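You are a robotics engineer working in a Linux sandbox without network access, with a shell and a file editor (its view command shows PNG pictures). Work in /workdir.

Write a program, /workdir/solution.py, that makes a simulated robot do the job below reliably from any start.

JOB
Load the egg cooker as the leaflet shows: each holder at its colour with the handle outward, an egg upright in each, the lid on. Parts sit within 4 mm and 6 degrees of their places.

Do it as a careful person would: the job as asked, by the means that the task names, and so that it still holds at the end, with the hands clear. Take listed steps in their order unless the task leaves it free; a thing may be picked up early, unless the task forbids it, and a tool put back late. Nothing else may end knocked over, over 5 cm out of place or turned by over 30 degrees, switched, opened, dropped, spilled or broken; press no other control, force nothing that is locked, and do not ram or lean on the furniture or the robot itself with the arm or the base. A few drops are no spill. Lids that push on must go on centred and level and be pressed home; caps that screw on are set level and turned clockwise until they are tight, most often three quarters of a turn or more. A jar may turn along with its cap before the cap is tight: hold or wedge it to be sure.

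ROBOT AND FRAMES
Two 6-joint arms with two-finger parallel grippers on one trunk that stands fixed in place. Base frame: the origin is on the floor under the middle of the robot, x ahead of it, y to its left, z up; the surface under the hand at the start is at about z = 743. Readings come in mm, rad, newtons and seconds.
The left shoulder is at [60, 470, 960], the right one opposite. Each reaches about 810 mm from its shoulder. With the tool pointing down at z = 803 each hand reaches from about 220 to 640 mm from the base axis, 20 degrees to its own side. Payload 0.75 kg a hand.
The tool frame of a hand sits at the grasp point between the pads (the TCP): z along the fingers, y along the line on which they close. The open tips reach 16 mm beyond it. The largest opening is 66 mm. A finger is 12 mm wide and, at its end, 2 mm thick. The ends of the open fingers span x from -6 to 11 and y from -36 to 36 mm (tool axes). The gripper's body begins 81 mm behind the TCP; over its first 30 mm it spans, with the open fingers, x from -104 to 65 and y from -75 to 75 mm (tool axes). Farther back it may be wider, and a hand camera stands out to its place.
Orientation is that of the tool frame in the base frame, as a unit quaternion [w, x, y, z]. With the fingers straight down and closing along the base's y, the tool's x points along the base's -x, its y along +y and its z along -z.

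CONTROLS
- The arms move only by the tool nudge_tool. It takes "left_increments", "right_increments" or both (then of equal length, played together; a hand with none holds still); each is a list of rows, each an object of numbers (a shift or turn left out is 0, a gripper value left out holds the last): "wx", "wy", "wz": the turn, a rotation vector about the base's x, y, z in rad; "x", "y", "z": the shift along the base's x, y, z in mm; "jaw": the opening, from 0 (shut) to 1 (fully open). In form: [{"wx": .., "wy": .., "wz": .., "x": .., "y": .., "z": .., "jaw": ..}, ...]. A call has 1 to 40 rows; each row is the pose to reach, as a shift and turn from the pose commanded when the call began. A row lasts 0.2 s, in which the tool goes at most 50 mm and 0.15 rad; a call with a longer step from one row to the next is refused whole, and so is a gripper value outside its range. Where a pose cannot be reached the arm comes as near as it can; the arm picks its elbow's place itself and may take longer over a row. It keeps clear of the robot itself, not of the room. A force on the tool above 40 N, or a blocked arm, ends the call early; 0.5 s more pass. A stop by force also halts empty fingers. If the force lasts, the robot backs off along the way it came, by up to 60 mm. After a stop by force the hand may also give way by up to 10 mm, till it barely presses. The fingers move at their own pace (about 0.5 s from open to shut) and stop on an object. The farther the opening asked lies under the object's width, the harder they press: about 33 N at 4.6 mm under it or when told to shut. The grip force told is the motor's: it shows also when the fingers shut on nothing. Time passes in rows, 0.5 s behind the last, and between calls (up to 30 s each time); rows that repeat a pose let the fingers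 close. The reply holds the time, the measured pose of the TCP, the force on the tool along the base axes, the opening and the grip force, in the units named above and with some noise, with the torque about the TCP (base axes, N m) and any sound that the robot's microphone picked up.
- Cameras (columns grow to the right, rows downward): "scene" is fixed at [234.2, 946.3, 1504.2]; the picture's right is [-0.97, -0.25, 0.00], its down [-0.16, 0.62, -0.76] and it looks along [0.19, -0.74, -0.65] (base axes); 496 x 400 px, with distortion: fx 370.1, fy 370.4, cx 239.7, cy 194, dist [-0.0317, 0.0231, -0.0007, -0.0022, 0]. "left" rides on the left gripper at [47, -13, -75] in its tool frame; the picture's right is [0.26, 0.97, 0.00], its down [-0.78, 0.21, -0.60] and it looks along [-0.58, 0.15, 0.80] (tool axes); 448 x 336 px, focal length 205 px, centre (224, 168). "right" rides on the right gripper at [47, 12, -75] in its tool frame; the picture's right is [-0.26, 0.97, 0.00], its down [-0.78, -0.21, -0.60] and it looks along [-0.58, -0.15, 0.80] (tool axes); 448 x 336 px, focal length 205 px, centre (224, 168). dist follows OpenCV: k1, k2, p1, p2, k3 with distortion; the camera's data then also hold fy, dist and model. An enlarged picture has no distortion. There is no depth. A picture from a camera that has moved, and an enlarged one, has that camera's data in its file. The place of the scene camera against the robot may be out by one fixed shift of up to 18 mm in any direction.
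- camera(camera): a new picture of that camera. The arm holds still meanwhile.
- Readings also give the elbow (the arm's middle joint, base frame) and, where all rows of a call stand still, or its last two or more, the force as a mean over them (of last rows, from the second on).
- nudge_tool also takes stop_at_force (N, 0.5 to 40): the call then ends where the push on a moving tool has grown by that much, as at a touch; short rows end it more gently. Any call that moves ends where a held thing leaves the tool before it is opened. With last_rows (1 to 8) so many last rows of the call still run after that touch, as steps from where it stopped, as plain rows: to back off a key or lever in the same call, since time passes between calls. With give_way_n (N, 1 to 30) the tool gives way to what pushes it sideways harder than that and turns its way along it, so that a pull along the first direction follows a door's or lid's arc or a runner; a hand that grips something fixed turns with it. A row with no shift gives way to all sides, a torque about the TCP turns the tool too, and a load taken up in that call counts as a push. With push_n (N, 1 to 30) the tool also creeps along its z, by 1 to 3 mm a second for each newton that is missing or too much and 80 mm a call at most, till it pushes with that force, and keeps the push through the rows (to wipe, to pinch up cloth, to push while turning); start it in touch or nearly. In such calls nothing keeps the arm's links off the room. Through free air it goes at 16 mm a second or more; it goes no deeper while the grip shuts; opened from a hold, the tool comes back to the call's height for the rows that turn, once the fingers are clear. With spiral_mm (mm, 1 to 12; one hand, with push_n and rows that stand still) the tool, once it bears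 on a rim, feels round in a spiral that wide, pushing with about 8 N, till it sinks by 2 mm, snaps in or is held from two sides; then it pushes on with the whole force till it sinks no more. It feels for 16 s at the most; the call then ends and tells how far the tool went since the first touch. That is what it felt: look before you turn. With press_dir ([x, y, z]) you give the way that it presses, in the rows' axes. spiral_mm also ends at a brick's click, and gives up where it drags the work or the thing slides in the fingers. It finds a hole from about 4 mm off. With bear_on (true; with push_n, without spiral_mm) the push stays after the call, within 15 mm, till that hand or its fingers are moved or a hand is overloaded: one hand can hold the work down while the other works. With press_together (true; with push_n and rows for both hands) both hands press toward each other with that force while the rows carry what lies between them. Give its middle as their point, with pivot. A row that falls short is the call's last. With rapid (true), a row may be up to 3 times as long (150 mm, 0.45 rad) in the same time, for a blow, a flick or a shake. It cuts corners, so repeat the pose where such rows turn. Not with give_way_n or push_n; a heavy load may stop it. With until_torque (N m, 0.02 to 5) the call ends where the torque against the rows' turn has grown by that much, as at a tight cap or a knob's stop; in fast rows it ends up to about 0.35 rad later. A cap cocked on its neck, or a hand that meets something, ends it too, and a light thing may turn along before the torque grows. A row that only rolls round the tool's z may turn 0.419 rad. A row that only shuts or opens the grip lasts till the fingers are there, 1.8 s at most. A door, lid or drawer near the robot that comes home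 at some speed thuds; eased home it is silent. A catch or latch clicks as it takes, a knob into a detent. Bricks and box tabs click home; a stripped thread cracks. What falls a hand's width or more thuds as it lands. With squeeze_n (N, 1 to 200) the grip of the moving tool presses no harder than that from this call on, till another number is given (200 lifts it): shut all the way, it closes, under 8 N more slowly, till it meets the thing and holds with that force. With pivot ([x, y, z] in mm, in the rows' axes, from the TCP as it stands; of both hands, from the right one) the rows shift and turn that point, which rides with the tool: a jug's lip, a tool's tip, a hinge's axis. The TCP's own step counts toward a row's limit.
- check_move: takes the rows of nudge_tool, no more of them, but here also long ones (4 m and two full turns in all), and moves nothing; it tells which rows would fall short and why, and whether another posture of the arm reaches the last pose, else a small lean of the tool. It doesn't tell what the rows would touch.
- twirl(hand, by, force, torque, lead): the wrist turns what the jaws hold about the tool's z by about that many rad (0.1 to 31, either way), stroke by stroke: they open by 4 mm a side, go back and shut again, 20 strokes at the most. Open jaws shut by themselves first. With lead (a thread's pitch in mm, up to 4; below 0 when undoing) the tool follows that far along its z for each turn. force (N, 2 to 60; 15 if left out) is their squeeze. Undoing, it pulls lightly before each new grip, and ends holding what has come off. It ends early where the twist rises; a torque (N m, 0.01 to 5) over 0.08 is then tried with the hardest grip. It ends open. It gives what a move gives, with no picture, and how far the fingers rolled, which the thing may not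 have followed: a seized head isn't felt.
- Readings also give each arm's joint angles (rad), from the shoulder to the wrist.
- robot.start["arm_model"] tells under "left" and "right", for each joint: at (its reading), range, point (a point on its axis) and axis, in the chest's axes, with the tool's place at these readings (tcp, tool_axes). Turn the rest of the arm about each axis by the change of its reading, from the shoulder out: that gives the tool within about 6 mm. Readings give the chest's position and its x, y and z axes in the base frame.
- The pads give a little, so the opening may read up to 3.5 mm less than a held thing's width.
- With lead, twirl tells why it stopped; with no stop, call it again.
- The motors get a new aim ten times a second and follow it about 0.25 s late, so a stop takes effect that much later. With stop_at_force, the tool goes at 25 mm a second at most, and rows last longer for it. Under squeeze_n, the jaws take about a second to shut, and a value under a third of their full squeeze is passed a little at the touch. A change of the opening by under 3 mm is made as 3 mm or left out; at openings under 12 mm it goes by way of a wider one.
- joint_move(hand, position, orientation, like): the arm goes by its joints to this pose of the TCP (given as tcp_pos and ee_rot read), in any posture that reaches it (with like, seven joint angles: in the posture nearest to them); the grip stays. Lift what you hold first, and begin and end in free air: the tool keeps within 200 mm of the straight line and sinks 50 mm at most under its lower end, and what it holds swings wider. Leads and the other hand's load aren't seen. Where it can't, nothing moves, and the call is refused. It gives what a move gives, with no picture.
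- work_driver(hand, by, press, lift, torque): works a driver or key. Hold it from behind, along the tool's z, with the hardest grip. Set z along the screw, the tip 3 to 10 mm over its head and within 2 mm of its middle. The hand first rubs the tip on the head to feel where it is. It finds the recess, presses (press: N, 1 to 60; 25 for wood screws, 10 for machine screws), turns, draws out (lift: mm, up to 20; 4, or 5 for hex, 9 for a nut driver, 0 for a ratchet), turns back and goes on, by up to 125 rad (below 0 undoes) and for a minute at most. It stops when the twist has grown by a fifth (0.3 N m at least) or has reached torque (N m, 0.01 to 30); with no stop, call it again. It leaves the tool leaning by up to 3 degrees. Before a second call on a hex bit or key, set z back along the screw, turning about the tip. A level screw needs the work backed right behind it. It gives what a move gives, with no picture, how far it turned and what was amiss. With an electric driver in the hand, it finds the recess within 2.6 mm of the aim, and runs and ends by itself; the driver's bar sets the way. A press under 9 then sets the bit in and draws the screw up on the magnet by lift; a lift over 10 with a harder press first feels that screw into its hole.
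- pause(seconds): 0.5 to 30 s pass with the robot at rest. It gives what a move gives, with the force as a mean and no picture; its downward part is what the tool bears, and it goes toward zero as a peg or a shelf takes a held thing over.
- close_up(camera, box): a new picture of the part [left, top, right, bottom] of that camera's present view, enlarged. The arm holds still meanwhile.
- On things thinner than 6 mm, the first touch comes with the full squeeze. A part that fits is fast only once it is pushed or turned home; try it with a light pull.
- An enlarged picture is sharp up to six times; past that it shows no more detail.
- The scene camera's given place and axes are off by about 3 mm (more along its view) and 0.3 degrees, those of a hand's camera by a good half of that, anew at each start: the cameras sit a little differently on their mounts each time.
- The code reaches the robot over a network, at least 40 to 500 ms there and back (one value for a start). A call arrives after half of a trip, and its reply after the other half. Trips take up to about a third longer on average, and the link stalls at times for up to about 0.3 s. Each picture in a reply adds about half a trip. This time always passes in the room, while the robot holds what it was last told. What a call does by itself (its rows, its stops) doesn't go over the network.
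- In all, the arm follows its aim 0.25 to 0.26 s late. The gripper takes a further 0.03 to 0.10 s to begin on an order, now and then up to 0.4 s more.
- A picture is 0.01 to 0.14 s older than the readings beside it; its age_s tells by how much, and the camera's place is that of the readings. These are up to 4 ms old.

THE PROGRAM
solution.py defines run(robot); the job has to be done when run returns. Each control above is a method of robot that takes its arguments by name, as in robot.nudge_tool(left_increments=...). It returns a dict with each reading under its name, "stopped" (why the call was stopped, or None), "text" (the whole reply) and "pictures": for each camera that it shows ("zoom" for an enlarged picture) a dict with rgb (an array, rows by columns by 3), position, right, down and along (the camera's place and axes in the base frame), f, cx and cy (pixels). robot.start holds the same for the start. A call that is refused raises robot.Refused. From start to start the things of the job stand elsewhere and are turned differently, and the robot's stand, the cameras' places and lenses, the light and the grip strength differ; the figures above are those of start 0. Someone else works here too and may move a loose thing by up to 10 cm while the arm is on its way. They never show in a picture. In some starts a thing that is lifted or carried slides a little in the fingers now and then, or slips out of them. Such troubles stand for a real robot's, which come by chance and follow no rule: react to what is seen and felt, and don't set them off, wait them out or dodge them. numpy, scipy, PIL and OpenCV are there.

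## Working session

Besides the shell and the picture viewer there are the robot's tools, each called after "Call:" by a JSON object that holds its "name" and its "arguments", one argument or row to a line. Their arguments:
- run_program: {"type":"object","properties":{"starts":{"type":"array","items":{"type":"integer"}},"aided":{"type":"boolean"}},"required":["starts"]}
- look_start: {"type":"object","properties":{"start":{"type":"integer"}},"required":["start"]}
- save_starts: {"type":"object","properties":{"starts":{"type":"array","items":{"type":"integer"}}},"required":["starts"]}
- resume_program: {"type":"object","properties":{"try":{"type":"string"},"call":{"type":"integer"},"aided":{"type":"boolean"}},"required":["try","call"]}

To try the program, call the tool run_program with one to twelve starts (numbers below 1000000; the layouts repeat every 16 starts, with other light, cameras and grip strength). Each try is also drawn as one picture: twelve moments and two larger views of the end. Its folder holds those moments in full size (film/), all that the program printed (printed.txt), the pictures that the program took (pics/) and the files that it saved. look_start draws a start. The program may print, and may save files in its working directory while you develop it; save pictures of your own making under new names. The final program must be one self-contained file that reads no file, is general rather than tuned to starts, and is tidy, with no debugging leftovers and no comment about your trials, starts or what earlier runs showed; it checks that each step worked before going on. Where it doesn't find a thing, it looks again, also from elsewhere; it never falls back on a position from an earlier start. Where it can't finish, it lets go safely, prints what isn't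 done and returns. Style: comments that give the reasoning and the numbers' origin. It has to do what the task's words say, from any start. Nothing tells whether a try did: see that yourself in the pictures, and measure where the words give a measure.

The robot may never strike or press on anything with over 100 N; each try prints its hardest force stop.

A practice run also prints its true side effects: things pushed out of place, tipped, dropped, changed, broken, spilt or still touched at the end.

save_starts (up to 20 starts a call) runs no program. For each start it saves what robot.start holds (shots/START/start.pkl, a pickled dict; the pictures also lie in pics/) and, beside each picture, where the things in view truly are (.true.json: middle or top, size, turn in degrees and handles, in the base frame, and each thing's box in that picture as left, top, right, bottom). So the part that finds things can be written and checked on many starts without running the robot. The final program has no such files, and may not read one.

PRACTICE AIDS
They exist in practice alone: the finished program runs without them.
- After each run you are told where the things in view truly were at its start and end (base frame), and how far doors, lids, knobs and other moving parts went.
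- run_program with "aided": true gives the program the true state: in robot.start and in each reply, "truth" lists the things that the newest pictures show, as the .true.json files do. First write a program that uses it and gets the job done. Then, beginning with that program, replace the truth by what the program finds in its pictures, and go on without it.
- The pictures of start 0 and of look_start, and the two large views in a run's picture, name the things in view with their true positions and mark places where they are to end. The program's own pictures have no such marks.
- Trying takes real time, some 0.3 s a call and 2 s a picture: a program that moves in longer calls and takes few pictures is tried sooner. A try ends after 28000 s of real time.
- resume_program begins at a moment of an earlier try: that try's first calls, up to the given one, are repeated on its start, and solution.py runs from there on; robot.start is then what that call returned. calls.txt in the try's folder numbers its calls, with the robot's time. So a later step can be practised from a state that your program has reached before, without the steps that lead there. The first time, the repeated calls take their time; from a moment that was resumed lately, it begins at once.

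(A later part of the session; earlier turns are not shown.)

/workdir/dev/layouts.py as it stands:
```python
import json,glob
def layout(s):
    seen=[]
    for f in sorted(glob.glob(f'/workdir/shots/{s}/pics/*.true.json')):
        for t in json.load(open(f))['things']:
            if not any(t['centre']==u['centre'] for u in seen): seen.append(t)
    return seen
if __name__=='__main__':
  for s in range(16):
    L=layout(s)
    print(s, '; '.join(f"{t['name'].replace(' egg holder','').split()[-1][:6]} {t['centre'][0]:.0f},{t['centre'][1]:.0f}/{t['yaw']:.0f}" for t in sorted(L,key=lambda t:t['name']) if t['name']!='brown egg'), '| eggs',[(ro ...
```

```bash
cd /workdir && cat parts/9_job*; cat parts/debug.py; ls dev
```

```text
# ------------------------------------------------------------------------------------- the job

# A step is a kind of part and a colour.  The leaflet orders the stages, but not the steps within
# one.  Holders stay in the later stages because their neighbours and the eggs may nudge them.
HOLDERS, EGGS = ([(shape, colour) for colour in COLOURS] for shape in (HOLDER, EGG))
STAGES = [[(GUARD, None)], [(GRID, None)], HOLDERS[:3], HOLDERS, HOLDERS + EGGS, [(LID, None)]]
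# The share of the tolerance beyond which a part is taken up, for each round over a stage.  The
# first rounds keep a quarter for the error of measuring; the later ones are for mishaps.
ROUNDS = (0.75, 0.75, 0.75, 1, 1, 1.25, 1.25, 1.25)


class Job:
    def __init__(self, robot):
        self.world = World()
        self.arms = [Arm(robot, self.world, side) for side in ("left", "right")]
        self.planner = Planner(self.world, self.arms)
        self.lookout = Lookout(robot, self.planner)
        self.cells = {}         # colour: the cell at its mark
        self.transfer = None    # the one that is under way

    @property
    def cooker(self):
        if not self.world.all(COOKER):
            raise Trouble("the cooker is not found")
        return self.world.all(COOKER)[0]

    def prepare(self):
        """Swing the arms out of the view, high over all things, and find those."""
        for arm in self.arms:
            arm.take_over()
        for arm in self.arms:
            self.attempt(arm.follow, [np.r_[arm.joints[0], arm.parked[1:]], arm.parked], 35)
        self.attempt(self.lookout.survey)
        for _ in range(3):
            self.attempt(self.study_cooker)
            if self.cells:
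                return self.attempt(self.lookout.search)
        raise Trouble("it is not known which holder goes where")

    def study_cooker(self):
        """Read the marks, and learn each arm's errors, from five pictures by each hand."""
        votes = np.zeros((6, 6))
        for arm in self.arms[::-1]:
            for view in self.lookout.tour(self.cooker.pose[:3, 3] + (0, 0, RIM), 5, [arm]):
                self.lookout.take_in(view)
                votes += self.lookout.read_marks(view, self.cooker)
        pairs = linear_sum_assignment(votes, maximize=True)
        debug_say("cooker", self.cooker.pose[:3, 3], yaw_of(self.cooker.pose) / DEG, votes[pairs], pairs[1])  # DEBUG
        if np.count_nonzero(votes[pairs]) < 5:
            raise Trouble("the marks on the rim cannot be read")
        self.cells = {COLOURS[colour]: CELLS[cell] for colour, cell in zip(*pairs)}

    def part(self, shape, colour):
        """The part for a step, or None if none is known.

        Of the eggs that is one in this holder already, then one astray in the cooker; or else the
        nearest of the least tried, since it may bar the others.
        """
        supports = [shape is EGG and self.part(HOLDER, colour), *self.world.all(COOKER),
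                    self.world.table]
        parts = [part for part in self.world.all(shape)
                 if part.parent in supports and (shape is not HOLDER or part.colour == colour)]
        return min(parts, default=None, key=lambda part: (
            supports.index(part.parent), part.tries,
            min(norm(part.middle - arm.shoulder) for arm in self.arms)))

    def loaded(self, shape, colour):
        """The step's part if it is in the cooker, or else None."""
        part = self.part(shape, colour)
        return part if part and part.in_cooker else None

    def seat(self, shape, colour):
        """The place that the leaflet shows for a part."""
        floor = FLOOR + GUARD_PLATE
        if shape is GUARD:      # its feet are set in, so the close fit begins at the plate
            return Place(shape, self.cooker, shift(z=FLOOR), RIM - FLOOR - 8)
        if shape is GRID:
            return Place(shape, self.cooker, shift(z=floor), RIM - floor)
        if shape is LID:        # it passes between the handles
            return Place(shape, self.cooker, shift(z=RIM - LID_RIB), 48)
        if shape is HOLDER:
            x, side = self.cells[colour]
            outward = flat(x, side * ROW, floor, (side - 1) * np.pi / 2)
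            return Place(shape, self.cooker, outward, GRID_WALL)
        if not self.loaded(HOLDER, colour):
            raise Trouble("the holder for this egg is not in the cooker")
        # An egg keeps away from the handle's stem for as long as it can.
        return Place(shape, self.loaded(HOLDER, colour), shift(z=EGG_IN_RING), 6, (0, -7, 0))

    def goal(self, shape, colour):
        """The place to aim for.  The grid has 2.5 mm of play in the cooker, and a holder 2 mm in
        the grid: it enters its cell in the middle and then uses most of that toward its seat.

        Where the hand would come down on a handle in every grasp, an egg is let go up to 6 mm
        early.  It is over 9 mm deep in the ring by then, which guides it home upright.
        """
        place, grid = self.seat(shape, colour), self.loaded(GRID, None)
        egg = shape is EGG and self.part(EGG, colour)
        while egg and place.drop < 6 and self.planner.least_cost(egg, place) > NO_ROOM:
            place.drop, place.local = place.drop + 3, shift(z=3) @ place.local
        if shape is HOLDER and grid:
            middle = flat(*grid.local[:2, 3], 0, wrapped(yaw_of(grid.local), np.pi)) @ place.local
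            toward = np.clip((place.local - middle)[:3, 3], -1.5, 1.5)
            place.local, place.mouth = shift(*toward) @ middle, self.cooker.pose[:3, :3] @ -toward
        return place

    def misfit(self, step):
        """How much of the tolerance of 4 mm and 6 degrees the step's part uses up."""
        part = self.loaded(*step)
        if not part:
            return np.inf
        error = self.seat(*step).error(part)
        return max(norm(error[:3]) / 4, norm(error[3:]) / 6)

    def place_of(self, thing, goals):
        """The thing's present place, with the depth from which it has to be lifted straight."""
        raised = thing.shape is EGG and thing.pose[2, 3] > self.world.height + EGG_IN_BOARD / 2
        depth = next((goal.depth for goal in goals if goal.parent is thing.parent), 10 * raised)
        return Place(thing.shape, thing.parent, thing.local, depth)

    def fetch(self, thing, goals):
        """Take the thing in a grasp that serves at these places, if need be by way of the table."""
        thing.tries += 1
        for _ in range(6):
            debug_save(self)  # DEBUG
            self.get_at(thing)
            start = self.place_of(thing, goals)
            arm, grasp, stop = self.planner.first_leg(thing, start, goals or [start])
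            self.transfer = Transfer(self.lookout, arm, thing, start)
            self.transfer.grasp(grasp["pose"], grasp["width"])
            if not stop:
                return
            self.transfer.lift()
            self.transfer.put(stop)
            self.transfer = None
        raise Trouble(f"the {thing} gets no nearer to its place")

    def bring(self, step):
        """Bring a step's part to its place."""
        thing, goal = self.part(*step), self.goal(*step)
        if not thing:
            raise Trouble(f"{self.describe(step)} is not found")
        debug_say("bring", self.describe(step), goal.drop, thing.in_cooker and self.seat(*step).error(thing))  # DEBUG
        self.fetch(thing, [goal])
        if norm(goal.error(thing)[:3]) < 6:
            self.transfer.set_right(goal)
        else:
            self.transfer.lift()
            self.transfer.put(goal)
        self.transfer = None

    def gather(self, shape):
        """Rake in those of a kind that are out of reach, while their rake is still at hand.

        An egg within 780 mm is only barred by its neighbours, and those will go before it.
        """
        far = {thing: self.planner.overreach(thing.middle) for thing in self.world.all(shape)}
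        for thing in sorted(far, key=far.get):
            if far[thing] > (80 if shape is EGG else 0):
                self.attempt(self.get_at, thing)

    def get_at(self, thing):
        """If no hand can take the thing, put aside what bars it and rake it nearer."""
        for _ in range(7):
            if thing not in self.world.things or not self.planner.needs_raking(thing):
                return
            for view in self.lookout.tour(thing.middle, 3):
                self.lookout.take_in(view)
            rake, places = self.planner.raking(thing)
            debug_say("rake", rake, len(places), thing, thing.middle)  # DEBUG
            self.fetch(rake, places)
            self.transfer.lift()
            if places:
                self.transfer.rake(thing, places)
            self.transfer.set_aside(near=None if rake.shape is GRID else self.transfer.arm)
            self.transfer = None
            if places and thing.shape is EGG:   # it lies now, and may have rolled a little
                self.world.forget(thing)
                self.recover()
            elif places and not self.lookout.look_again(thing):
                raise Trouble(f"the {thing} is not where the rake should have left it")

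    def review(self, stage):
        """Measure anew, from three sides, how the parts of a stage sit."""
        for part in filter(None, (self.loaded(*step) for step in stage)):
            part.loosen(doubt(0, 0, 1, 0) if part.shape is EGG else doubt(1, 0, 0, 1),
                        shift(*part.middle))
        for view in self.lookout.tour(self.cooker.pose[:3, 3] + (0, 0, RIM), 3):
            self.lookout.take_in(view)
        for step in stage:  # DEBUG
            debug_say("review", self.describe(step), round(self.misfit(step), 2), self.loaded(*step) and self.seat(*step).error(self.loaded(*step)))  # DEBUG

    def recover(self):
        """Free the hand, find out anew where things are, and look closely at the doubtful ones."""
        if self.transfer:
            self.transfer.abandon()
            self.transfer = None
        for arm in self.arms:
            arm.take_over()
        settled = [thing for thing in self.world.things
                   if not thing.tries or thing.parent is not self.world.table]
        self.lookout.survey()
        if EGG in self.lookout.missing() and EGG in self.world.vacated:
            self.lookout.search_cooker(self.cooker)
        self.lookout.search()
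        for spot in [thing.middle for thing in self.world.things if thing not in settled]:
            for view in self.lookout.tour(spot, 3):
                self.lookout.take_stock(view, spot)
        for egg in self.world.all(EGG):
            if tilt_of(egg.pose) > 45 * DEG and not egg.in_cooker:
                self.lookout.tell_axis(egg, about("y", np.array([0, np.pi])))

    def attempt(self, action, *arguments):
        """Carry out an action, and recover if it meets with trouble."""
        for _ in range(5):
            try:
                return action(*arguments)
            except Trouble as trouble:
                print("Trouble:", trouble)
                debug_say("TROUBLE", trouble)  # DEBUG
                action, arguments = self.recover, ()
        raise Trouble("one trouble follows another")

    def load(self):
        """Go through the stages; each is measured, and put right, before the next one begins."""
        for stage in STAGES:
            if debug_skip(self, stage): continue  # DEBUG
            for allowed in ROUNDS:
                allowed /= 2 if stage[0][0] is GRID else 1     # the holders inherit its error
                amiss = [step for step in stage if self.misfit(step) > allowed]
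                if not amiss:
                    break
                # The grid rakes the eggs; as it goes in but once, a mishap there gets a second try.
                for shape in {GRID: [EGG, EGG], HOLDER: [HOLDER]}.get(stage[-1][0], []):
                    self.gather(shape)
                for step in amiss:
                    self.attempt(self.bring, step)
                self.attempt(self.review, stage)
            if max(map(self.misfit, stage)) > 2.5:  # 10 mm off, it would be in the next part's way
                raise Trouble("nothing more may go in while a part is out of its place")

    def describe(self, step):
        shape, colour = step
        return f"the {NAMES[shape]}" + (f" for the {colour} mark" if colour else "")

    def finish(self):
        """Leave the hands empty and clear, and tell what is not done."""
        try:
            if self.transfer:
                self.transfer.lay_down()
            self.planner.park()
        except Trouble as trouble:
            print("Not parked:", trouble)
        steps = dict.fromkeys(itertools.chain(*STAGES))
        undone = [self.describe(step) for step in steps if self.misfit(step) > 1]
        print("Not in place: " + ", ".join(undone) if undone else "The egg cooker is loaded.")
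        debug_end(self)  # DEBUG


def run(robot):
    job = Job(robot)
    try:
        job.prepare()
        debug_save(job)  # DEBUG
        job.load()
    except (Trouble, robot.Refused, np.linalg.LinAlgError) as trouble:
        print("Giving up:", trouble)
    finally:
        job.finish()
import pickle, time, os
np.set_printoptions(precision=1, suppress=True, linewidth=170)
DBG = dict(n=0, draw=True, cand=False, send=False, fit=True, dir='.')
def overlay(view, items, scale=2):
    im = np.clip(255 * (np.clip(view.image, 0, 255) / 255) ** 0.7, 0, 255).astype(np.uint8)[:, :, ::-1].copy()
    im[view.free == 0] = im[view.free == 0] // 2 + np.uint8([50, 0, 0])
    im = cv2.resize(im, None, fx=scale, fy=scale, interpolation=cv2.INTER_CUBIC)
    for shape, pose, blockers in items:
        edges = view.visible(shape, pose, blockers)
        if len(edges) < 2: continue
        t, n, f = view.nearest_edges(pose, edges, 3)
        px = view.pixels(moved(pose, edges[:, :3]))
        ok = f & (np.abs(((t - px) * n).sum(1)) < 1.2)
        for p, k in zip(px, ok):
            cv2.circle(im, tuple(int(a) for a in np.round(((p + .5) * scale - .5) * 16)), 18 if scale > 1 else 12, (0, 255, 0) if k else (0, 0, 255), -1, cv2.LINE_AA, 4)
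    return im
def debug_fit(view, thing, pose, blockers, quality, hits, step, surprise):
    import sys
    f = sys._getframe(3)
    main = f.f_code.co_name != 'take_in'
    if not main and not DBG.get('all'): return
    DBG['n'] += 1
    if DBG['fit']:
        log(f"   fit#{DBG['n']} {view.camera.name} {thing}: q={quality:.2f} hits={hits} step={step[:3]} {step[3:] / DEG} s={surprise:.0f}")
    if thing.shape is EGG and DBG.get('eggs') and view.image.shape[1] < 600:
        pickle.dump(dict(image=cv2.imencode('.png', np.uint8(view.image.round()))[1], free=cv2.imencode('.png', view.free)[1], focal=view.focal, centre=view.centre, cam=view.camera.pose, name=view.camera.name, pose=pose,
                         prior=thing.pose, held=type(thing.parent.parent).__name__ == 'Arm', blockers=[(NAMES[s], p) for s, p in blockers]), open(f"egg{DBG['n']:03d}.pkl", 'wb'))
    if DBG['draw']:
        im = overlay(view, [(thing.shape, pose, blockers)], 2 if view.image.shape[1] < 600 else 1)
        if view.image.shape[1] >= 600:
            c = view.pixels(moved(pose, thing.shape.corners)); lo = np.maximum(c.min(0) - 40, 0).astype(int); hi = (c.max(0) + 40).astype(int)
            im = im[lo[1]:max(hi[1], lo[1] + 5), lo[0]:max(hi[0], lo[0] + 5)]
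        if im.size: cv2.imwrite(f"{DBG['dir']}/fit{DBG['n']:03d}.jpg", im, [cv2.IMWRITE_JPEG_QUALITY, 85])
def debug_plan(self, thing, taking, leaving, costs, places, target, arm, grasp):
    P = grasp['pose']
    debug_say("plan", thing, "take", taking.min(1), "leave", leaving[0].min(1), "->", self.arms[arm].side, round(costs.min(), 1), places[target].pose[:2, 3] if target else "goal",
              "lean/roll", np.arcsin(P[2, :2]) / DEG, "w", grasp['width'], "tips", moved(P, TIP)[0], len(places))
def debug_cand(view, shape, pose, quality, hits, needed):
    if DBG['cand']:
        w = view.camera.pose @ pose
        print(f"      cand {NAMES[shape]} {w[:3, 3]} yaw {yaw_of(w) / DEG:.0f} tilt {tilt_of(w) / DEG:.0f} q={quality:.2f} hits={hits}/{needed:.0f}")
def debug_settle(arm, tool, miss):
    if DBG.get('settle'): print(f"      settle {miss.max():.1f} dq={1000 * (arm.inverse(tool) - arm.joints)}")
def debug_truth(arm, thing):
    if 'truth' not in arm.robot.start: return ''
    c = moved(thing.pose, thing.shape.corners).mean(0)
    t = arm.robot.camera(camera=arm.side).get('truth') or []
    t = [x for x in t if NAMES[thing.shape].split()[-1] == x['name'].split()[-1] and norm(np.array(x['centre']) - c) < 35]
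    return f"est {c} tilt {tilt_of(thing.pose) / DEG:.1f} truth " + str([(x['centre'], x['tilt'], x['yaw']) for x in t])
def debug_end(job):
    robot = job.lookout.scene.robot
    if 'truth' not in robot.start: return
    truth = robot.camera(camera='scene')['truth']
    rows = []
    for shape, colour in dict.fromkeys(itertools.chain(*STAGES)):
        if not job.loaded(shape, colour): continue
        cell = job.cells.get(colour)
        local = {GUARD: (0, 0, 47), GRID: (0, 0, 68), LID: (0, 0, 120)}.get(shape) or (cell[0], cell[1] * (44 if shape is HOLDER else 39), 99 if shape is HOLDER else 76)
        want = moved(job.cooker.pose, np.array([local], float))[0]
        c = [x for x in truth if x['name'].split()[-1] == NAMES[shape].split()[-1] and norm(np.array(x['centre']) - want) < 30]
        if c: rows.append((shape, np.array(c[0]['centre']) - want, c[0]['tilt']))
    if not rows: return
    off = np.median([r[1] for r in rows], 0)
    print('END offset', off, *[f"{NAMES[s].split()[-1]}:" + ','.join(f"{norm(e - off):.1f}/{t}" for k, e, t in rows if k is s) for s in (GUARD, GRID, HOLDER, EGG, LID)])
def debug_save(job):
    keep = [(o, o.robot) for o in [job.lookout.scene] + job.arms + [a.camera for a in job.arms]]
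    reps = [a.reply for a in job.arms]
    names = {id(v): k for k, v in globals().items() if isinstance(v, Shape) or (isinstance(v, type) and v.__module__ == Job.__module__)}
    def enc(o, memo):
        if isinstance(o, Shape): return ('shape', names[id(o)])
        if id(type(o)) in names:
            if id(o) not in memo:
                memo[id(o)] = None
                memo[id(o)] = (names[id(type(o))], {k: enc(v, memo) for k, v in o.__dict__.items() if k not in ('robot', 'reply')})
            return ('ref', id(o))
        if isinstance(o, (list, tuple)): return (type(o).__name__, [enc(x, memo) for x in o])
        if isinstance(o, Counter): return ('val', o)
        if isinstance(o, dict): return ('dict', [(enc(k, memo), enc(v, memo)) for k, v in o.items()])
        return ('val', o)
    memo = {}
    DBG['saved'] = DBG.get('saved', -1) + 1
    pickle.dump((enc(job, memo), memo), open(f"job{DBG['saved']:02d}.pkl", 'wb'))
    log('saved', DBG['saved'], 't =', max(r['time'] for r in reps))
def debug_skip(job, stage):
    later = STAGES[STAGES.index(stage) + 1:]
    return any(job.loaded(*s) for l in later for s in l if s not in stage)
def debug_load(path, robot=None):
    root, memo = pickle.load(open(path, 'rb')) if isinstance(path, str) else pickle.loads(path)
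    objs = {k: object.__new__(globals()[v[0]]) for k, v in memo.items()}
    def dec(e):
        k, v = e
        return (globals()[v] if k == 'shape' else objs[v] if k == 'ref' else [dec(x) for x in v] if k == 'list' else tuple(dec(x) for x in v) if k == 'tuple'
                else {dec(a): dec(b) for a, b in v} if k == 'dict' else v)
    for k, (n, d) in memo.items():
        objs[k].__dict__.update({a: dec(b) for a, b in d.items()}); objs[k].robot = robot
    job = dec(root)
    if robot:
        for a in job.arms: a.read(robot.start)
    return job
def log(*a):
    if DBG.get('screen'): print(*a)
    else:
        with open('log.txt', 'a') as f: print(*a, file=f)
def debug_say(*a):
    log(f"[{DBG.get('t', 0):.0f}]", *a)
def debug_send(arm, commands, opening, options):
    r = arm.reply; DBG['t'] = r['time']
    if r['time'] > DBG.get('cap', 1e9):
        DBG['cap'] = 1e9; raise RuntimeError('time cap of the practice run')
    odd = [l for l in r['text'].split('\n') if 'reach' in l or 'stopped' in l or 'sound' in l or 'heard' in l]
    if DBG['send'] or odd:
        log(f"      send {arm.side} t={r['time']} rows={len(commands)} tcp={arm.tool.pose[:3, 3]} F={r[arm.side + '_wrist_force']} w={arm.opening} g={r[arm.side + '_finger_force']}", odd or '')


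base0.py
base1.py
brief.sh
cal.pkl
col1.py
col2.py
cookers.pkl
cookers2.pkl
corner.py
corner2.py
corner3.py
corner4.py
creep.py
creep2.py
drift.py
ed.py
eggfric.py
eggg.py
eggs.py
f1.py
f15.py
f15b.py
f2.py
final_046.py
g2.py
gath.py
gr.py
gridm1.py
gridm2.py
gridm3.py
gridm4.py
gridpics.pkl
hand.py
l7.py
layouts.py
lib.py
lib_old.py
ly.py
m1.py
m2.py
m3.py
m4.py
m5.py
m6.py
m7.py
mkresume.py
mv1.py
noway.py
off1.py
off10.py
off11.py
off12.py
off13.py
off14.py
off15.py
off16.py
off17.py
off18.py
off19.py
off2.py
off3.py
off4.py
off5.py
off6.py
off7.py
off8.py
off9.py
outcomes.py
play1.py
rake0.py
rake1.py
rake2.py
rake3.py
reach.py
reach2.py
replay.py
shell1.py
sim.py
slides.py
stands.py
t_long.py
t_mosaic.py
t_opt.py
top.py
topple.py
u.py
vis0.py
why.py
```

```bash
cd /workdir && grep -v "fit#" runs/054_start920015/log.txt | awk '/bring the .* holder /{p=1} p' | grep -E "bring|plan|put costs|rouble|does not|saved|closed|in hand" | sed -n 1,120p | cut -c1-170
```

```text
(no output)
```

```bash
cd /workdir && grep -v "fit#" runs/054_start920015/log.txt | grep -E "bring|plan|put costs|TROUBLE|saved|closed|in hand|bend" | awk '/bring the holder for/{p=1} p' | sed -n 1,150p | cut -c1-150; grep -c . runs/054_start920015/log.txt; grep bring runs/054_start920015/log.txt | head -20
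```

```text
[696] bring the holder for the black mark 0.0 False
saved 5 t = 695.5
[696] plan black holder take [inf  0.] leave [inf 4.5] -> right 8.3 [ 350. -480.] lean/roll [-0.  0.] w 12.0 tips [-0. 29. 95.] 61
[712] bend 122 at grasp [ 0.8 -0.3  1.1  0.1  0.1 -0.1]
[715] closed 10.8 [ 1.1  1.4  0.5 -0.3  0.1 -0.2] 
[718] in hand True 10.8 [-0.1  0.1  0.   0.2 -0.5 -0.6] 
[718] put costs 0.05952001928238869
[729] in hand True 10.8 [ 0.1  0.5 -0.1  0.5 -0.5 -0.3] 
[729] put costs 0.009562228342661573
[733] in hand True 10.8 [ 0.3  0.5  0.2  0.5 -0.4 -0.3] 
saved 6 t = 747.4
[747] plan black holder take [inf  0.] leave [inf 4.7] -> right 5.9 goal lean/roll [-36.   0.] w 18.0 tips [ 0.  31.4 95.8] 1
[758] bend 238 at grasp [ 0.9  0.1  0.1  0.3  0.2 -0.3]
[761] closed 17.0 [ 1.7  1.1  0.1 -0.   0.6 -0.5] 
[764] in hand True 17.0 [-0.2  2.3  0.6  0.6 -0.1 -0.5] 
[764] put costs 0.41934393984247903
[770] in hand True 17.0 [-0.1  1.9  1.1  0.1 -0.1 -0.3] 
[770] put costs 0.3521724773852456
[773] in hand True 17.0 [-0.2  1.8  0.9  0.3  0.  -0.2] 
[787] in hand True 17.0 [-0.2  2.3  0.7  0.6  0.  -0.2] 
[798] bring the holder for the white mark 0.0 False
saved 7 t = 797.5
[798] plan white holder take [inf 1.9] leave [inf 6.6] -> right 13.2 [320.   0.] lean/roll [-48.   0.] w 12.0 tips [ 3.  29.  96.3] 61
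[817] bend 50 at grasp [ 1.2 -0.5 -0.3 -0.1  0.2  0.2]
[820] closed 10.8 [ 2.2  0.1 -0.  -0.3  0.3 -0. ] 
[824] in hand True 10.8 [ 2.6 -2.5  2.2 -1.4 -0.8 -0.2] 
[824] put costs 0.029646748911080004
[830] in hand True 10.8 [ 2.3 -2.3  2.3 -1.3 -0.8 -0.1] 
[830] put costs 0.019435760291808574
[835] in hand True 10.8 [ 2.4 -2.1  1.9 -1.2 -0.8 -0.1] 
saved 8 t = 848.9
[849] plan white holder take [0.1 0.1] leave [inf 6.6] -> right 8.1 goal lean/roll [48.  0.] w 18.0 tips [ 0.  32.  96.3] 1
[864] bend 131 at grasp [-0.3 -0.2  0.1  0.  -0.1 -0. ]
[867] closed 17.0 [-0.2 -0.6  0.1  0.2 -0.  -0.4] 
[871] in hand True 17.0 [ 0.9 -0.4  0.6 -0.1 -0.5  0.1] 
[871] put costs 1.0202812459790296
[884] in hand True 17.0 [ 0.7  0.6  0.9  0.5 -0.4  0.3] 
[884] put costs 1.1560764611940997
[889] in hand True 17.0 [ 0.4  0.5  0.4  0.5 -0.3  0.1] 
[904] in hand True 17.0 [ 0.5 -2.3  1.5 -1.1 -0.3  0.2] 
[905] in hand True 17.0 [ 0.6 -2.4  1.6 -1.3 -0.4  0. ] 
[914] in hand True 17.0 [ 0.7 -2.3  2.1 -1.1 -0.4  0. ] 
[925] bring the holder for the blue mark 0.0 False
saved 9 t = 924.9
[925] plan blue holder take [inf  0.] leave [21.2  inf] -> right 27.9 [320.   0.] lean/roll [-0.  0.] w 12.0 tips [ 0. 29. 95.] 61
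[950] bend 176 at grasp [ 0.9 -0.3 -0.2 -0.2  0.3 -0.3]
[953] closed 10.8 [ 0.9  0.  -0.2 -0.2  0.3 -0.2] 
[957] in hand True 10.8 [ 0.9 -0.7 -0.  -0.3 -0.1  0.1] 
[957] put costs 0.07075982751666822
[972] in hand True 10.8 [ 0.8 -0.5  0.4 -0.2 -0.1 -0.1] 
[972] put costs 0.05885127594362628
[978] in hand True 10.8 [ 1.1 -0.3  0.3 -0.1 -0.2 -0.1] 
saved 10 t = 993.2
[993] plan blue holder take [0.2 0.1] leave [21.2  inf] -> left 25.3 goal lean/roll [-72.   0.] w 18.0 tips [ 0.4 32.8 99.8] 61
[1029] bend 162 at grasp [ 0.8  0.4 -0.1  0.   0.2 -0.1]
[1031] closed 17.0 [ 1.   0.5 -0.1 -0.   0.2  0.1] 
[1036] in hand True 17.0 [-0.3  1.8  0.9  0.6  0.1 -0.2] 
[1036] put costs 10.648799242518166
[1044] in hand True 17.0 [-1.2  1.2  1.4 -0.  -0.3 -3.2] 
[1044] put costs inf
[1044] TROUBLE the blue holder does not fit its place as it is held
[1050] in hand True 17.0 [-1.3  0.9  1.2 -0.1 -0.4 -3.7] 
[1050] put costs 0.3314918969696094
[1066] in hand True 17.0 [-2.1 -0.   2.1 -0.8 -0.1 -3.9] 
[1066] put costs 0.26536919756557176
[1071] in hand True 17.0 [-2.1  0.7  1.8 -0.4 -0.2 -4. ] 
[1176] bring the holder for the blue mark 0.0 False
saved 11 t = 1175.7
[1176] plan blue holder take [0.1 0.1] leave [21.2  inf] -> left 27.9 [320. 150.] lean/roll [-6.  0.] w 12.0 tips [-0.4 29.  95. ] 61
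[1205] bend 100 at grasp [ 0.1 -0.   0.8 -0.1 -0.1  0.1]
[1208] closed 10.8 [ 0.1 -0.3  0.8  0.  -0.1  0.1] 
[1212] in hand True 10.8 [ 0.1 -0.6  0.7 -0.2  0.2 -0.3] 
[1212] put costs 0.04261439750714339
[1216] in hand True 10.8 [ 0.3 -0.   1.1  0.1  0.2 -0.2] 
[1216] put costs 0.021377203554640293
[1222] in hand True 10.8 [ 0.5  0.1  1.   0.3  0.1 -0.3] 
saved 12 t = 1234.5
[1234] plan blue holder take [0.  1.1] leave [21.5  inf] -> left 25.6 goal lean/roll [-72.   0.] w 18.0 tips [ 0.4 32.8 99.8] 61
[1256] bend 197 at grasp [ 0.5  0.6 -0.2 -0.2  0.2 -0.2]
[1258] closed 17.0 [-0.1  0.5 -0.3 -0.2  0.2 -0.1] 
[1262] in hand True 17.0 [-2.3 -1.   1.6 -0.5  1.1 -0.5] 
[1262] put costs 15.941950111819185
[1272] in hand True 17.0 [-2.6 -0.5  1.6  0.1  1.  -1.1] 
[1272] put costs inf
[1272] TROUBLE the blue holder does not fit its place as it is held
[1277] in hand True 17.0 [-2.5 -0.4  1.3  0.4  0.9 -0.9] 
[1277] put costs 0.08429858396939069
[1289] in hand True 17.0 [-2.5 -0.5  1.4  0.3  0.9 -0.9] 
[1289] put costs 0.04153969318247532
[1295] in hand True 17.0 [-2.5 -0.7  1.5  0.2  0.9 -0.9] 
[1389] bring the holder for the blue mark 0.0 False
saved 13 t = 1388.7
[1389] plan blue holder take [0.1 0.1] leave [21.1  inf] -> left 25.3 goal lean/roll [-72.   0.] w 18.0 tips [ 0.4 32.8 99.8] 61
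[1421] bend 118 at grasp [ 0.4 -0.  -0.3 -0.1 -0.2 -0.1]
[1424] closed 17.0 [ 1.  -0.5 -0.3  0.1 -0.1 -0. ] 
[1428] in hand True 17.0 [-1.2  0.2  1.8 -0.1  0.6 -0.2] 
[1428] put costs 18.041491279448287
[1440] in hand True 17.0 [-1.7  0.9  1.4  0.5  0.1 -2.8] 
[1440] put costs inf
[1440] TROUBLE the blue holder does not fit its place as it is held
[1446] in hand True 17.0 [-1.6  1.   1.4  0.6 -0.2 -3.2] 
[1446] put costs 0.3347292079686655
[1462] in hand True 17.0 [-1.7  0.2  1.8  0.2 -0.2 -3.4] 
[1462] put costs 0.2835220726377754
[1467] in hand True 17.0 [-1.6  0.5  1.8  0.4 -0.3 -3.4] 
[1571] bring the holder for the blue mark 0.0 False
saved 14 t = 1570.7
[1571] plan blue holder take [0.1 0.1] leave [21.2  inf] -> left 27.9 [320. 150.] lean/roll [-6.  0.] w 12.0 tips [-0.4 29.  95. ] 61
[1597] bend 98 at grasp [ 0.1  0.9  0.1  0.1  0.3 -0.1]
[1600] closed 10.8 [ 0.7  0.9  0.   0.1  0.5 -0.1] 
[1604] in hand True 10.8 [-1.7 -0.6  0.1 -0.3  0.6 -0.3] 
[1604] put costs 0.04268190393077201
[1608] in hand True 10.8 [-1.6 -0.2 -0.1  0.1  0.7 -0.2] 
[1608] put costs 0.021537864781082394
[1614] in hand True 10.8 [-1.4 -0.1 -0.   0.2  0.5 -0.2] 
saved 15 t = 1626.3
[1626] plan blue holder take [0.  1.2] leave [22.1  inf] -> left 26.3 goal lean/roll [-72.   0.] w 18.0 tips [ 0.4 32.8 99.8] 61
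[1646] bend 200 at grasp [-0.4  0.2  0.2  0.  -0.1  0.1]
[1649] closed 17.0 [ 1.3  0.4  0.4 -0.1  0.2  0. ] 
[1653] in hand True 17.0 [ 0.1  1.2  1.3  0.6 -0.1 -0.2] 
[1653] put costs 10.858872676076016
[1662] in hand True 17.0 [-1.1  0.9  1.9  0.  -0.6 -3.7] 
[1662] put costs inf
[1662] TROUBLE the blue holder does not fit its place as it is held
[1668] in hand True 17.0 [-1.1  1.   2.1 -0.1 -0.7 -4.2] 
[1668] put costs 0.3030143371045396
[1684] in hand True 17.0 [-1.7 -0.1  2.8 -0.9 -0.5 -4.4] 
[1684] put costs 0.24645185521925106
[1689] in hand True 17.0 [-1.9 -0.1  2.6 -0.5 -0.4 -4.6] 
[1794] bring the holder for the blue mark 0.0 False
saved 16 t = 1794.4
[1794] plan blue holder take [0.1 0.1] leave [21.1  inf] -> left 27.9 [320. 150.] lean/roll [-6.  0.] w 12.0 tips [-0.4 29.  95. ] 61
[1822] bend 100 at grasp [-0.7 -0.5  0.3 -0.2 -0.   0.3]
[1825] closed 10.8 [-0.2 -0.5  0.9 -0.2  0.   0.3] 
[1829] in hand True 10.8 [ 0.1 -0.5  0.9 -0.2  0.4 -0.1] 
[1829] put costs 0.042581409473270874
[1833] in hand True 10.8 [ 0.3 -0.   1.2  0.1  0.3 -0.1] 
[1833] put costs 0.021455656881097476
[1838] in hand True 10.8 [ 0.4  0.2  1.1  0.3  0.3 -0.2] 
saved 17 t = 1849.3
[1849] plan blue holder take [0.  1.2] leave [21.5  inf] -> left 25.6 goal lean/roll [-72.   0.] w 18.0 tips [ 0.4 32.8 99.8] 61
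[1867] bend 200 at grasp [ 0.3  0.5 -1.  -0.3  0.2  0. ]
[1870] closed 17.0 [ 0.1 -0.1 -0.9 -0.2  0.2  0.1] 
[1874] in hand True 17.0 [ 0.3  2.4 -0.2  0.6 -0.2 -0.3] 
[1874] put costs 6.5700664216973115
[1883] in hand True 17.0 [-0.7  5.1 -0.6  1.7 -0.3 -2.7] 
[1883] put costs inf
[1883] TROUBLE the blue holder does not fit its place as it is held
[1888] in hand True 17.0 [-0.8  4.  -0.1  0.9 -0.4 -3.1] 
[1888] put costs 0.3537332470937988
860
[359] bring the element guard 0.0 False
[528] bring the holder grid 0.0 False
[696] bring the holder for the black mark 0.0 False
[798] bring the holder for the white mark 0.0 False
[925] bring the holder for the blue mark 0.0 False
[1176] bring the holder for the blue mark 0.0 False
[1389] bring the holder for the blue mark 0.0 False
[1571] bring the holder for the blue mark 0.0 False
[1794] bring the holder for the blue mark 0.0 False
[2012] bring the holder for the blue mark 0.0 False
[2239] bring the holder for the blue mark 0.0 False
[2465] bring the holder for the blue mark 0.0 False
```

```bash
cd /workdir && cat parts/5_arm*; cat dev/sim.py; cat dev/why.py | head -60
```

```text
# ---------------------------------------------------------------------------- cameras and arms

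class Camera(Frame):
    def __init__(self, robot, name, belief, parent, deviation):
        picture = robot.start["pictures"][name]
        pose = camera_pose(picture)
        super().__init__(belief, parent, inv(parent.pose) @ pose if parent else pose, deviation)
        self.robot, self.name = robot, name
        self.focal, self.centre = picture["f"], np.array([picture["cx"], picture["cy"]])
        self.size = np.array(picture["rgb"].shape[1::-1])

    def view(self, points, per_mm):
        """A picture of the points with so many pixels to a mm, stitched from close-ups."""
        seen = moved(inv(self.pose), points)
        pixels = seen[:, :2] / np.maximum(seen[:, 2:], 30) * self.focal + self.centre
        zoom = np.clip(per_mm * seen[:, 2].max() / self.focal, 1, 6)   # no detail past six times
        tile = self.size / zoom
        low = np.clip(pixels.min(0), 0, self.size - tile / 2)
        high = np.clip(pixels.max(0), low + tile / 2, self.size)
        counts = np.ceil((high - low) / (0.92 * tile))   # the overlap allows for the distortion
        size, centre = ((high - low) * zoom).astype(int), (self.centre - low) * zoom
        canvas = np.zeros((size[1], size[0], 4), np.uint8)
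        hull = cv2.convexHull(np.float32(pixels))
        for index in lattice(np.arange(counts[0]), np.arange(counts[1])):
            middle = low + (index + 0.5) * (high - low) / counts
            if cv2.pointPolygonTest(hull, middle.tolist(), True) < -0.4 * norm(tile):
                continue
            corner = np.clip(middle - tile / 2, 0, self.size - tile)
            part = np.round(np.r_[corner, corner + tile]).astype(int).tolist()
            picture = self.robot.close_up(camera=self.name, box=part)["pictures"]["zoom"]
            scale = zoom * self.focal / picture["f"]
            offset = centre - 0.5 - scale * (np.array([picture["cx"], picture["cy"]]) - 0.5)
            layer = cv2.warpAffine(cv2.cvtColor(np.uint8(picture["rgb"]), cv2.COLOR_RGB2RGBA),
                                   np.c_[scale * np.eye(2), offset], size.tolist(),
                                   flags=cv2.INTER_CUBIC)
            filled = cv2.erode(layer[..., 3], np.ones((5, 5))) == 255
            canvas[filled] = layer[filled]
        view = View(canvas[..., :3], zoom * self.focal, centre, self)
        view.free &= cv2.erode(canvas[..., 3], np.ones((11, 11))) > 0
        return view


# The arm as `arm_model` describes it: the upper arm is cranked by BEND, the wrist is spherical.
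UPPER_ARM, FOREARM, HAND_LENGTH, BEND = 305.85, 300.0, 199.75, 0.196
LOWEST = np.array([-2.6, -1.7, BEND + 0.16, -2.2, 0.15, -3.04])     # short of the joints' stops,
HIGHEST = np.array([2.6, 1.215, 3.0, 2.2, 2.19, 3.04])              # a straight elbow or wrist
RESERVE = np.array([0.1, 0.025, 0.15, 0.1, 0.1, 0.12])  # plans leave this much for corrections
REACH = 596.0   # from shoulder to wrist, with that reserve
PARKED = np.array([1.3, -0.6, 1.9, 0, 1.5, 0])      # swung outward, clear of the scene's view
SLACK = doubt(0.6, 0.6, 0.1, 0.1)   # what the arm's constant errors leave unexplained at the tool


class Arm(Frame):
    """One arm.  As a frame it is the tool, and its six errors are those of the joint readings.

    Joint angles here leave out the reading's idle third one, and count alike on both sides.
    """

    def __init__(self, robot, world, side):
        sign = 1 if side == "left" else -1
        # The shoulder's place and the sizes of the errors are those given for the robot: the tool
        # is some mm and 2 to 6 degrees from where it is read, so mostly the wrist's joints err.
        self.stand = Frame(world.belief, None, shift(60, 470 * sign, 960), doubt(5, 2, 0.5, 0))
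        super().__init__(world.belief, self.stand, None, np.repeat([0.7, 2.5], 3) * DEG)
        self.robot, self.world, self.side = robot, world, side
        self.mirror = np.array([-sign, 1, 1, -sign, 1, -sign])
        self.parked = PARKED * (sign, 1, 1, 1, 1, 1)
        self.held = self.command = None
        self.read(robot.start)
        self.tool = Frame(world.belief, self, np.eye(4), SLACK)
        self.camera = Camera(robot, side, world.belief, self.tool, doubt(1.7, 2.2, 0.2, 0.2))

    def read(self, reply):
        self.reply = reply
        self.reading = np.delete(reply[f"{self.side}_joint angles"], 2) * self.mirror
        self.opening = reply[f"{self.side}_width"]

    @property
    def joints(self):
        return self.reading + self.belief.errors[self.slot]

    @property
    def shoulder(self):
        return self.stand.pose[:3, 3]

    @property
    def pose(self):
        return self.forward(self.joints)[0]

    def forward(self, joints, as_read=False):
        """The tool's pose and the places of the wrist and the elbow, truly or as they are read."""
        turn, lift, bend, roll, pitch, spin = np.moveaxis(joints, -1, 0)
        stand = self.stand.base if as_read else self.stand.pose
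        elbow = stand @ about("z", turn) @ about("y", lift + BEND) @ shift(z=UPPER_ARM)
        wrist = elbow @ about("y", bend - BEND) @ shift(z=FOREARM)
        hand = about("z", roll) @ about("y", pitch) @ about("z", spin) @ shift(z=HAND_LENGTH)
        return wrist @ hand, wrist[..., :3, 3], elbow[..., :3, 3]

    def inverse(self, tool):
        """The joint angles, elbow up; beyond the arm's reach they lie outside the limits."""
        wrist = inv(self.stand.pose) @ tool @ (inv(self.tool.local) @ shift(z=-HAND_LENGTH))
        x, y, z = np.moveaxis(wrist[..., :3, 3], -1, 0)
        bend = np.arccos(np.clip((x * x + y * y + z * z - UPPER_ARM ** 2 - FOREARM ** 2)
                                 / (2 * UPPER_ARM * FOREARM), -1, 1))
        turn = np.arctan2(y, x)
        lift = (np.arctan2(np.hypot(x, y), z)
                - np.arctan2(FOREARM * np.sin(bend), UPPER_ARM + FOREARM * np.cos(bend)))
        hand = about("y", -lift - bend) @ about("z", -turn) @ wrist
        roll = np.arctan2(hand[..., 1, 2], hand[..., 0, 2])
        spin = np.arctan2(hand[..., 2, 1], -hand[..., 2, 0])
        return np.stack([turn, lift - BEND, bend + BEND, roll, tilt_of(hand), spin], -1)

    def allows(self, joints, reserve=1.0):
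        reading, margin = joints - self.belief.errors[self.slot], reserve * RESERVE
        return ((reading > LOWEST + margin) & (reading < HIGHEST - margin)).all(-1)

    def nearest_joints(self, tool):
        """Joint angles within the limits that come close to the poses."""
        errors = self.belief.errors[self.slot]
        joints = self.inverse(self.drawn_in(tool, REACH + 7))
        return np.clip(joints, LOWEST + errors, HIGHEST + errors)

    def drawn_in(self, tool, reach=REACH):
        """The poses, shifted level toward the shoulder as far as the reach demands."""
        wrist = tool[..., :3, 3] - HAND_LENGTH * tool[..., :3, 2] - self.shoulder
        out = norm(wrist[..., :2], axis=-1)
        excess = np.maximum(out - np.sqrt(np.maximum(reach ** 2 - wrist[..., 2] ** 2, 4e4)), 0)
        return shift(-wrist[..., 0] * excess / out, -wrist[..., 1] * excess / out) @ tool

    def room(self, joints, opening, things):
        """The least distance of the hand and the forearm from the things and the table."""
        tool, wrist, elbow = self.forward(joints)
        points = moved(np.float32(tool), np.float32(hand_skin(opening)))
        rooms = [clearance(points, things), points[..., 2].min(-1) - self.world.height,
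                 clearance(np.linspace(wrist, elbow, 9, axis=-2), things, 70) - 45]
        for thing in things:    # a handle is so slim that it could pass between those points
            if thing.shape is HOLDER and norm(tool[:, :3, 3] - thing.middle, axis=1).min() < 200:
                rooms.append(hand_distance(moved(inv(tool) @ thing.pose, HANDLE), opening) - 1)
        return np.minimum.reduce(rooms)

    def lead(self, joints, directions):
        """By how much the command has to lead the joints, against gravity and friction.

        Weights (kg), softness (rad per N m) and friction (rad) are fitted to slow moves.
        """
        def energy(angles):
            tool, wrist, elbow = self.forward(angles)
            return 0.00981 * (0.86 * elbow[..., 2] + 0.88 * wrist[..., 2] + 0.32 * tool[..., 2, 3])
        load = (energy(joints[:, None] + 1e-4 * np.eye(6)) - energy(joints)[:, None]) / 1e-4
        friction = (3.7, 3.2, 4.5, 2.5, 2, 4.5) + np.abs(load) * (0, 1.25, 1.1, 0, 0, 0)
        return (load * (0, 2.8, 2.8, 4, 4, 0) + directions * friction) / 1000

    def at_ease(self):
        """The command that holds the arm where it is without straining against anything."""
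        return np.clip(self.reading + self.lead(self.reading[None], 0)[0], LOWEST, HIGHEST)

    def take_over(self):
        """Command the present pose outright, since rows count from the commanded pose.

        That is unknown at first, and a stop of either arm resets it for both.
        """
        self.command = self.at_ease()
        pose = self.forward(self.command, as_read=True)[0]
        turn = np.roll(Rotation.from_matrix(pose[:3, :3]).as_quat(), 1)
        try:
            self.read(self.robot.joint_move(
                hand=self.side, position=pose[:3, 3].tolist(), orientation=turn.tolist(),
                like=np.insert(self.command * self.mirror, 2, 0).tolist()))
        except self.robot.Refused:
            debug_say("joint_move refused")  # DEBUG
            self.command = self.reading

    def send(self, commands, opening=None, **options):
        """One call of nudge_tool, with a row for each set of commanded joint angles."""
        poses = self.forward(np.vstack([self.command, commands]), as_read=True)[0]
        steps = np.c_[poses[1:, :3, 3] - poses[0, :3, 3], untwist(poses[1:] @ inv(poses[0]))[:, 3:]]
        jaw = {} if opening is None else {"jaw": float(np.clip(opening / FULL_OPENING, 0, 1))}
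        rows = [dict(zip(("x", "y", "z", "wx", "wy", "wz"), row), **jaw) for row in steps.tolist()]
        before = self.reading
        try:
            self.read(self.robot.nudge_tool(**{f"{self.side}_increments": rows}, **options))
            stop = self.reply["stopped"] or next((key for key in self.reply if "reach" in key), "")
        except self.robot.Refused as refusal:
            stop = refusal
        self.command = commands[-1]
        self.tool.fade(0.98 * np.exp(-norm(self.reading - before)), SLACK)
        debug_send(self, commands, opening, options)  # DEBUG
        if stop:
            self.take_over()
            raise Trouble(f"the {self.side} arm did not finish its move: {stop}")

    def in_rows(self, start, path, pace, turn):
        """Joint angles along a path, so dense that the tool goes and turns no more than this."""
        track = [start]
        for goal in path:
            poses = self.forward(np.linspace(track[-1], goal, 21))[0]
            steps = untwist(inv(poses[:-1]) @ poses[1:])
            rows = 20 * max(norm(steps[:, :3], axis=1).max() / pace,
                            norm(steps[:, 3:], axis=1).max() / turn)
            track += list(np.linspace(track[-1], goal, int(rows) + 2)[1:])
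        return np.array(track)

    def follow(self, path, pace, opening=None):
        """Move through true joint angles, with the tool going up to `pace` mm in a row."""
        if not self.allows(np.array(path), -0.4).all():
            raise Trouble(f"the {self.side} arm cannot reach that pose")
        track = self.in_rows(self.joints, path, pace, 0.09) - self.belief.errors[self.slot]
        directions = np.clip(np.diff(track, axis=0) / 0.001, -1, 1)
        commands = np.clip(track[1:] + self.lead(track[1:], directions), LOWEST, HIGHEST)
        commands = self.in_rows(self.command, commands, 48, 0.13)[1:]   # a row's own limits
        # A call's turn is a single rotation vector, so it has to stay well under half a turn.
        for part in np.array_split(commands, np.ceil(len(commands) / 26)):
            self.send(part, opening)

    def settle(self, tool, points, tolerance, keen=(0, 0, 0)):
        """Correct the pose until these points of the tool are within `tolerance` of their aims.

        Height counts half, and a miss along the direction `keen` threefold.
        """
        goal, extra = self.inverse(tool), 0
        for attempt in range(14):
            miss = moved(tool, points) - moved(self.tool.pose, points)
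            miss = np.maximum(norm(miss * (1, 1, 0.5), axis=1), 3 * np.abs(miss @ keen))
            debug_settle(self, tool, miss)  # DEBUG
            if miss.max() < tolerance * max(1, attempt / 7):    # friction scatters by about 0.6 mm
                break
            before = goal - self.joints
            self.follow([goal + extra], 10)
            after = goal - self.joints      # a joint that sticks is urged on
            extra = np.where(before * after > 0, extra + np.clip(0.6 * after, -0.003, 0.003), 0)

    def press(self, tool, depth):
        """Aim below a pose, by the joints that a force from below would load.

        Aiming straight down would bend the wrist on as well and drag the thing by about 2 mm.
        """
        joints = self.inverse(tool)
        slopes = (self.forward(joints + 1e-4 * np.eye(6))[0][:, 2, 3]
                  - self.forward(joints)[0][2, 3]) / 1e-4
        self.follow([joints - depth * slopes / (slopes @ slopes)], 3)

    def grip(self, opening, **options):
        """Work the fingers.  They shake the arm, which would creep if it were under strain."""
        self.send(self.at_ease()[None])
        self.send(np.tile(self.command, (3, 1)), opening, **options)

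    def hide(self, view, opening=None):
        """Leave out of a view what this arm covers in it."""
        back = inv(view.camera.pose)
        for finger in finger_sections(opening or self.opening, FINGER[:, 0]):
            for piece in np.concatenate([finger[:-1], finger[1:]], 1):
                view.cover(moved(back @ self.tool.pose, piece), 6)
        if view.camera is not self.camera:
            view.cover(moved(back @ self.tool.pose, HAND.skin), 6)
            _, wrist, elbow = self.forward(self.joints)
            for link in moved(back, np.array([[wrist, elbow], [elbow, self.shoulder]])):
                view.cover(link, 45 * view.focal / max(link[:, 2].min(), 200))

    def look(self):
        picture = self.robot.camera(camera=self.side)["pictures"][self.side]
        view = View(picture["rgb"], self.camera.focal, self.camera.centre, self.camera)
        self.hide(view)
        return view


from lib import *
import lib,json,sys,time
from layouts import layout
DBG.update(draw=False,screen=True,fit=False); lib.debug_say=lambda *a:None
K=pickle.load(open('/workdir/dev/cookers.pkl','rb'))
class R: pass
last={}
def dp(self, thing, taking, leaving, costs, places, target, arm, grasp): last.update(cost=costs.min(),take=taking.min(),leave=leaving[0].min(),n=len(places),g=grasp.copy())
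lib.debug_plan=dp
def make(s):
    r=R();r.start=pickle.load(open(f'/workdir/shots/{s}/start.pkl','rb'));job=Job(r);w=job.world;z=K[s]['z']
    w.table.base=shift(z=z)
    for a in job.arms: a.reading=a.parked.copy()
    c=K[s]['cooker'];c=flat(*c[:2,3],z,yaw_of(c));l=K[s].get('leaflet',c@shift(80,200));l=flat(*l[:2,3],z,yaw_of(l))
    w.things+=[Thing(COOKER,w.table,c),Thing(LEAFLET,w.table,l)]
    for t in layout(s):
        shape=[k for k,n in NAMES.items() if n.split()[-1]==t['name'].split()[-1]][0]
        if shape is LEAFLET: continue
        p=flat(*t['centre'][:2],z,t['yaw']*DEG)
        if shape is HOLDER: p=p@shift(y=-5)
        if shape is EGG and t['centre'][2]>np.median([u['centre'][2] for u in layout(s) if 'egg holder' in u['name']])-57+31: p=shift(z=6)@p
        th=Thing(shape,w.table,p);w.things.append(th)
        if shape is HOLDER: th.votes[t['name'].split()[0]]=1
    if not w.all(BOARD):
        for k in K:
            b=[t for t in layout(k) if t['name']=='egg board'] if k%16==s%16 else []
            if b:
                p=c@inv(K[k]['cooker'])@flat(*b[0]['centre'][:2],K[k]['z'],b[0]['yaw']*DEG);w.things.append(Thing(BOARD,w.table,flat(*p[:2,3],z,yaw_of(p))));break
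    job.cells=dict(zip(COLOURS,[(x,side) for side in (1,-1) for x in COLUMNS]))
    return job
def bring(job,step,thing=None):
    thing=thing or job.part(*step);goal=job.goal(*step);out=''
    for _ in range(6):
        t=time.time()
        try: arm,g,target=job.planner.first_leg(thing,job.place_of(thing,[goal]),[goal]);target=target or goal
        except Trouble: out+='NOWAY';break
        out+=f"{arm.side[0].upper()}{last['take']:.0f}" + (f"[{time.time()-t:.0f}s]" if time.time()-t>15 else '')
        thing.attach(target.parent,target.pose)
        if target is goal: out+=f">{last['leave']:.0f}"+(f"w{g['width']:.0f}" if thing.shape is HOLDER else f"(r{np.arcsin(g['pose'][2,1])/DEG:.0f},z{moved(g['pose'],TIP)[0,2]-24.5:.0f})" if thing.shape is EGG and last['leave']>3 else '');break
    thing.attach(goal.parent,goal.rest)
    return out+(f'd{goal.drop:.0f}' if goal.drop else '')
STEPS=list(dict.fromkeys(itertools.chain(*STAGES)))
if __name__=='__main__':
    for s in map(int,sys.argv[1:]):
        job=make(s);print(s,*[bring(job,st) for st in STEPS],flush=True)
from sim import *
def why(job,thing,place,top=8,G=None):
    pl=job.planner;G=GRASPS[thing.shape] if G is None else G
    for arm in job.arms:
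        tools=place.pose@place.turns()[:,None]@G['pose']
        ok0=arm.allows(arm.inverse(tools),0); ok1=arm.allows(arm.inverse(tools),1)
        back=pl.way_back(arm,tools);up=pl.way_up(arm,tools,place)
        okb=arm.allows(arm.inverse(back)).all(2);oku=arm.allows(arm.inverse(up)).all(2)
        acc=pl.access(arm,thing,place,G['pose'],G['width'])
        print(arm.side,'n',ok0.size,'reach0',ok0.sum(),'reach1',ok1.sum(),'back',okb.sum(),'up',oku.sum(),'both',(okb&oku).sum())
        rows=[]
        for t,g in zip(*np.nonzero(ok0)):
            j=arm.inverse(np.concatenate([back[t,g],up[t,g]]));op=G['width'][g]+place.gap*(np.arange(12)<5)
            if len(rows)>400: break
            r=arm.room(j,op,pl.others(thing))
            who=[(str(o),round(float(arm.room(j,op,[o]).min()),1)) for o in pl.others(thing) if norm(o.middle-thing.middle)<350]
            ps=up[t,g]@inv(G['pose'][g]);cl=clearance(moved(ps,thing.shape.skin),pl.others(thing));sw=norm(ps[:,:2,3]-place.pose[:2,3],axis=1)
            rows.append((r.min(),f"t{t} w{G['width'][g]} z={tools[t,g,:3,2].round(2).tolist()} ok={int(ok1[t,g])}{int(okb[t,g])}{int(oku[t,g])} acc {acc[t,g]:.1f} room {r.round().astype(int)} {[w for w in who if w[1]<8]} j={j[0].round(2).tolist()} cl {cl.round()} sway {sw.round()}"))
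        for r in sorted(rows,reverse=True)[:top]: print('   ',r[1])
if __name__=='__main__':
  for s in map(int,sys.argv[1:]):
    job=make(s);th=job.part(HOLDER,'white');print(s,th.pose[:3,3],yaw_of(th.pose)/DEG,'knob',moved(th.pose,KNOB))
    why(job,th,job.place_of(th,job.goal(HOLDER,'white')),4)
```

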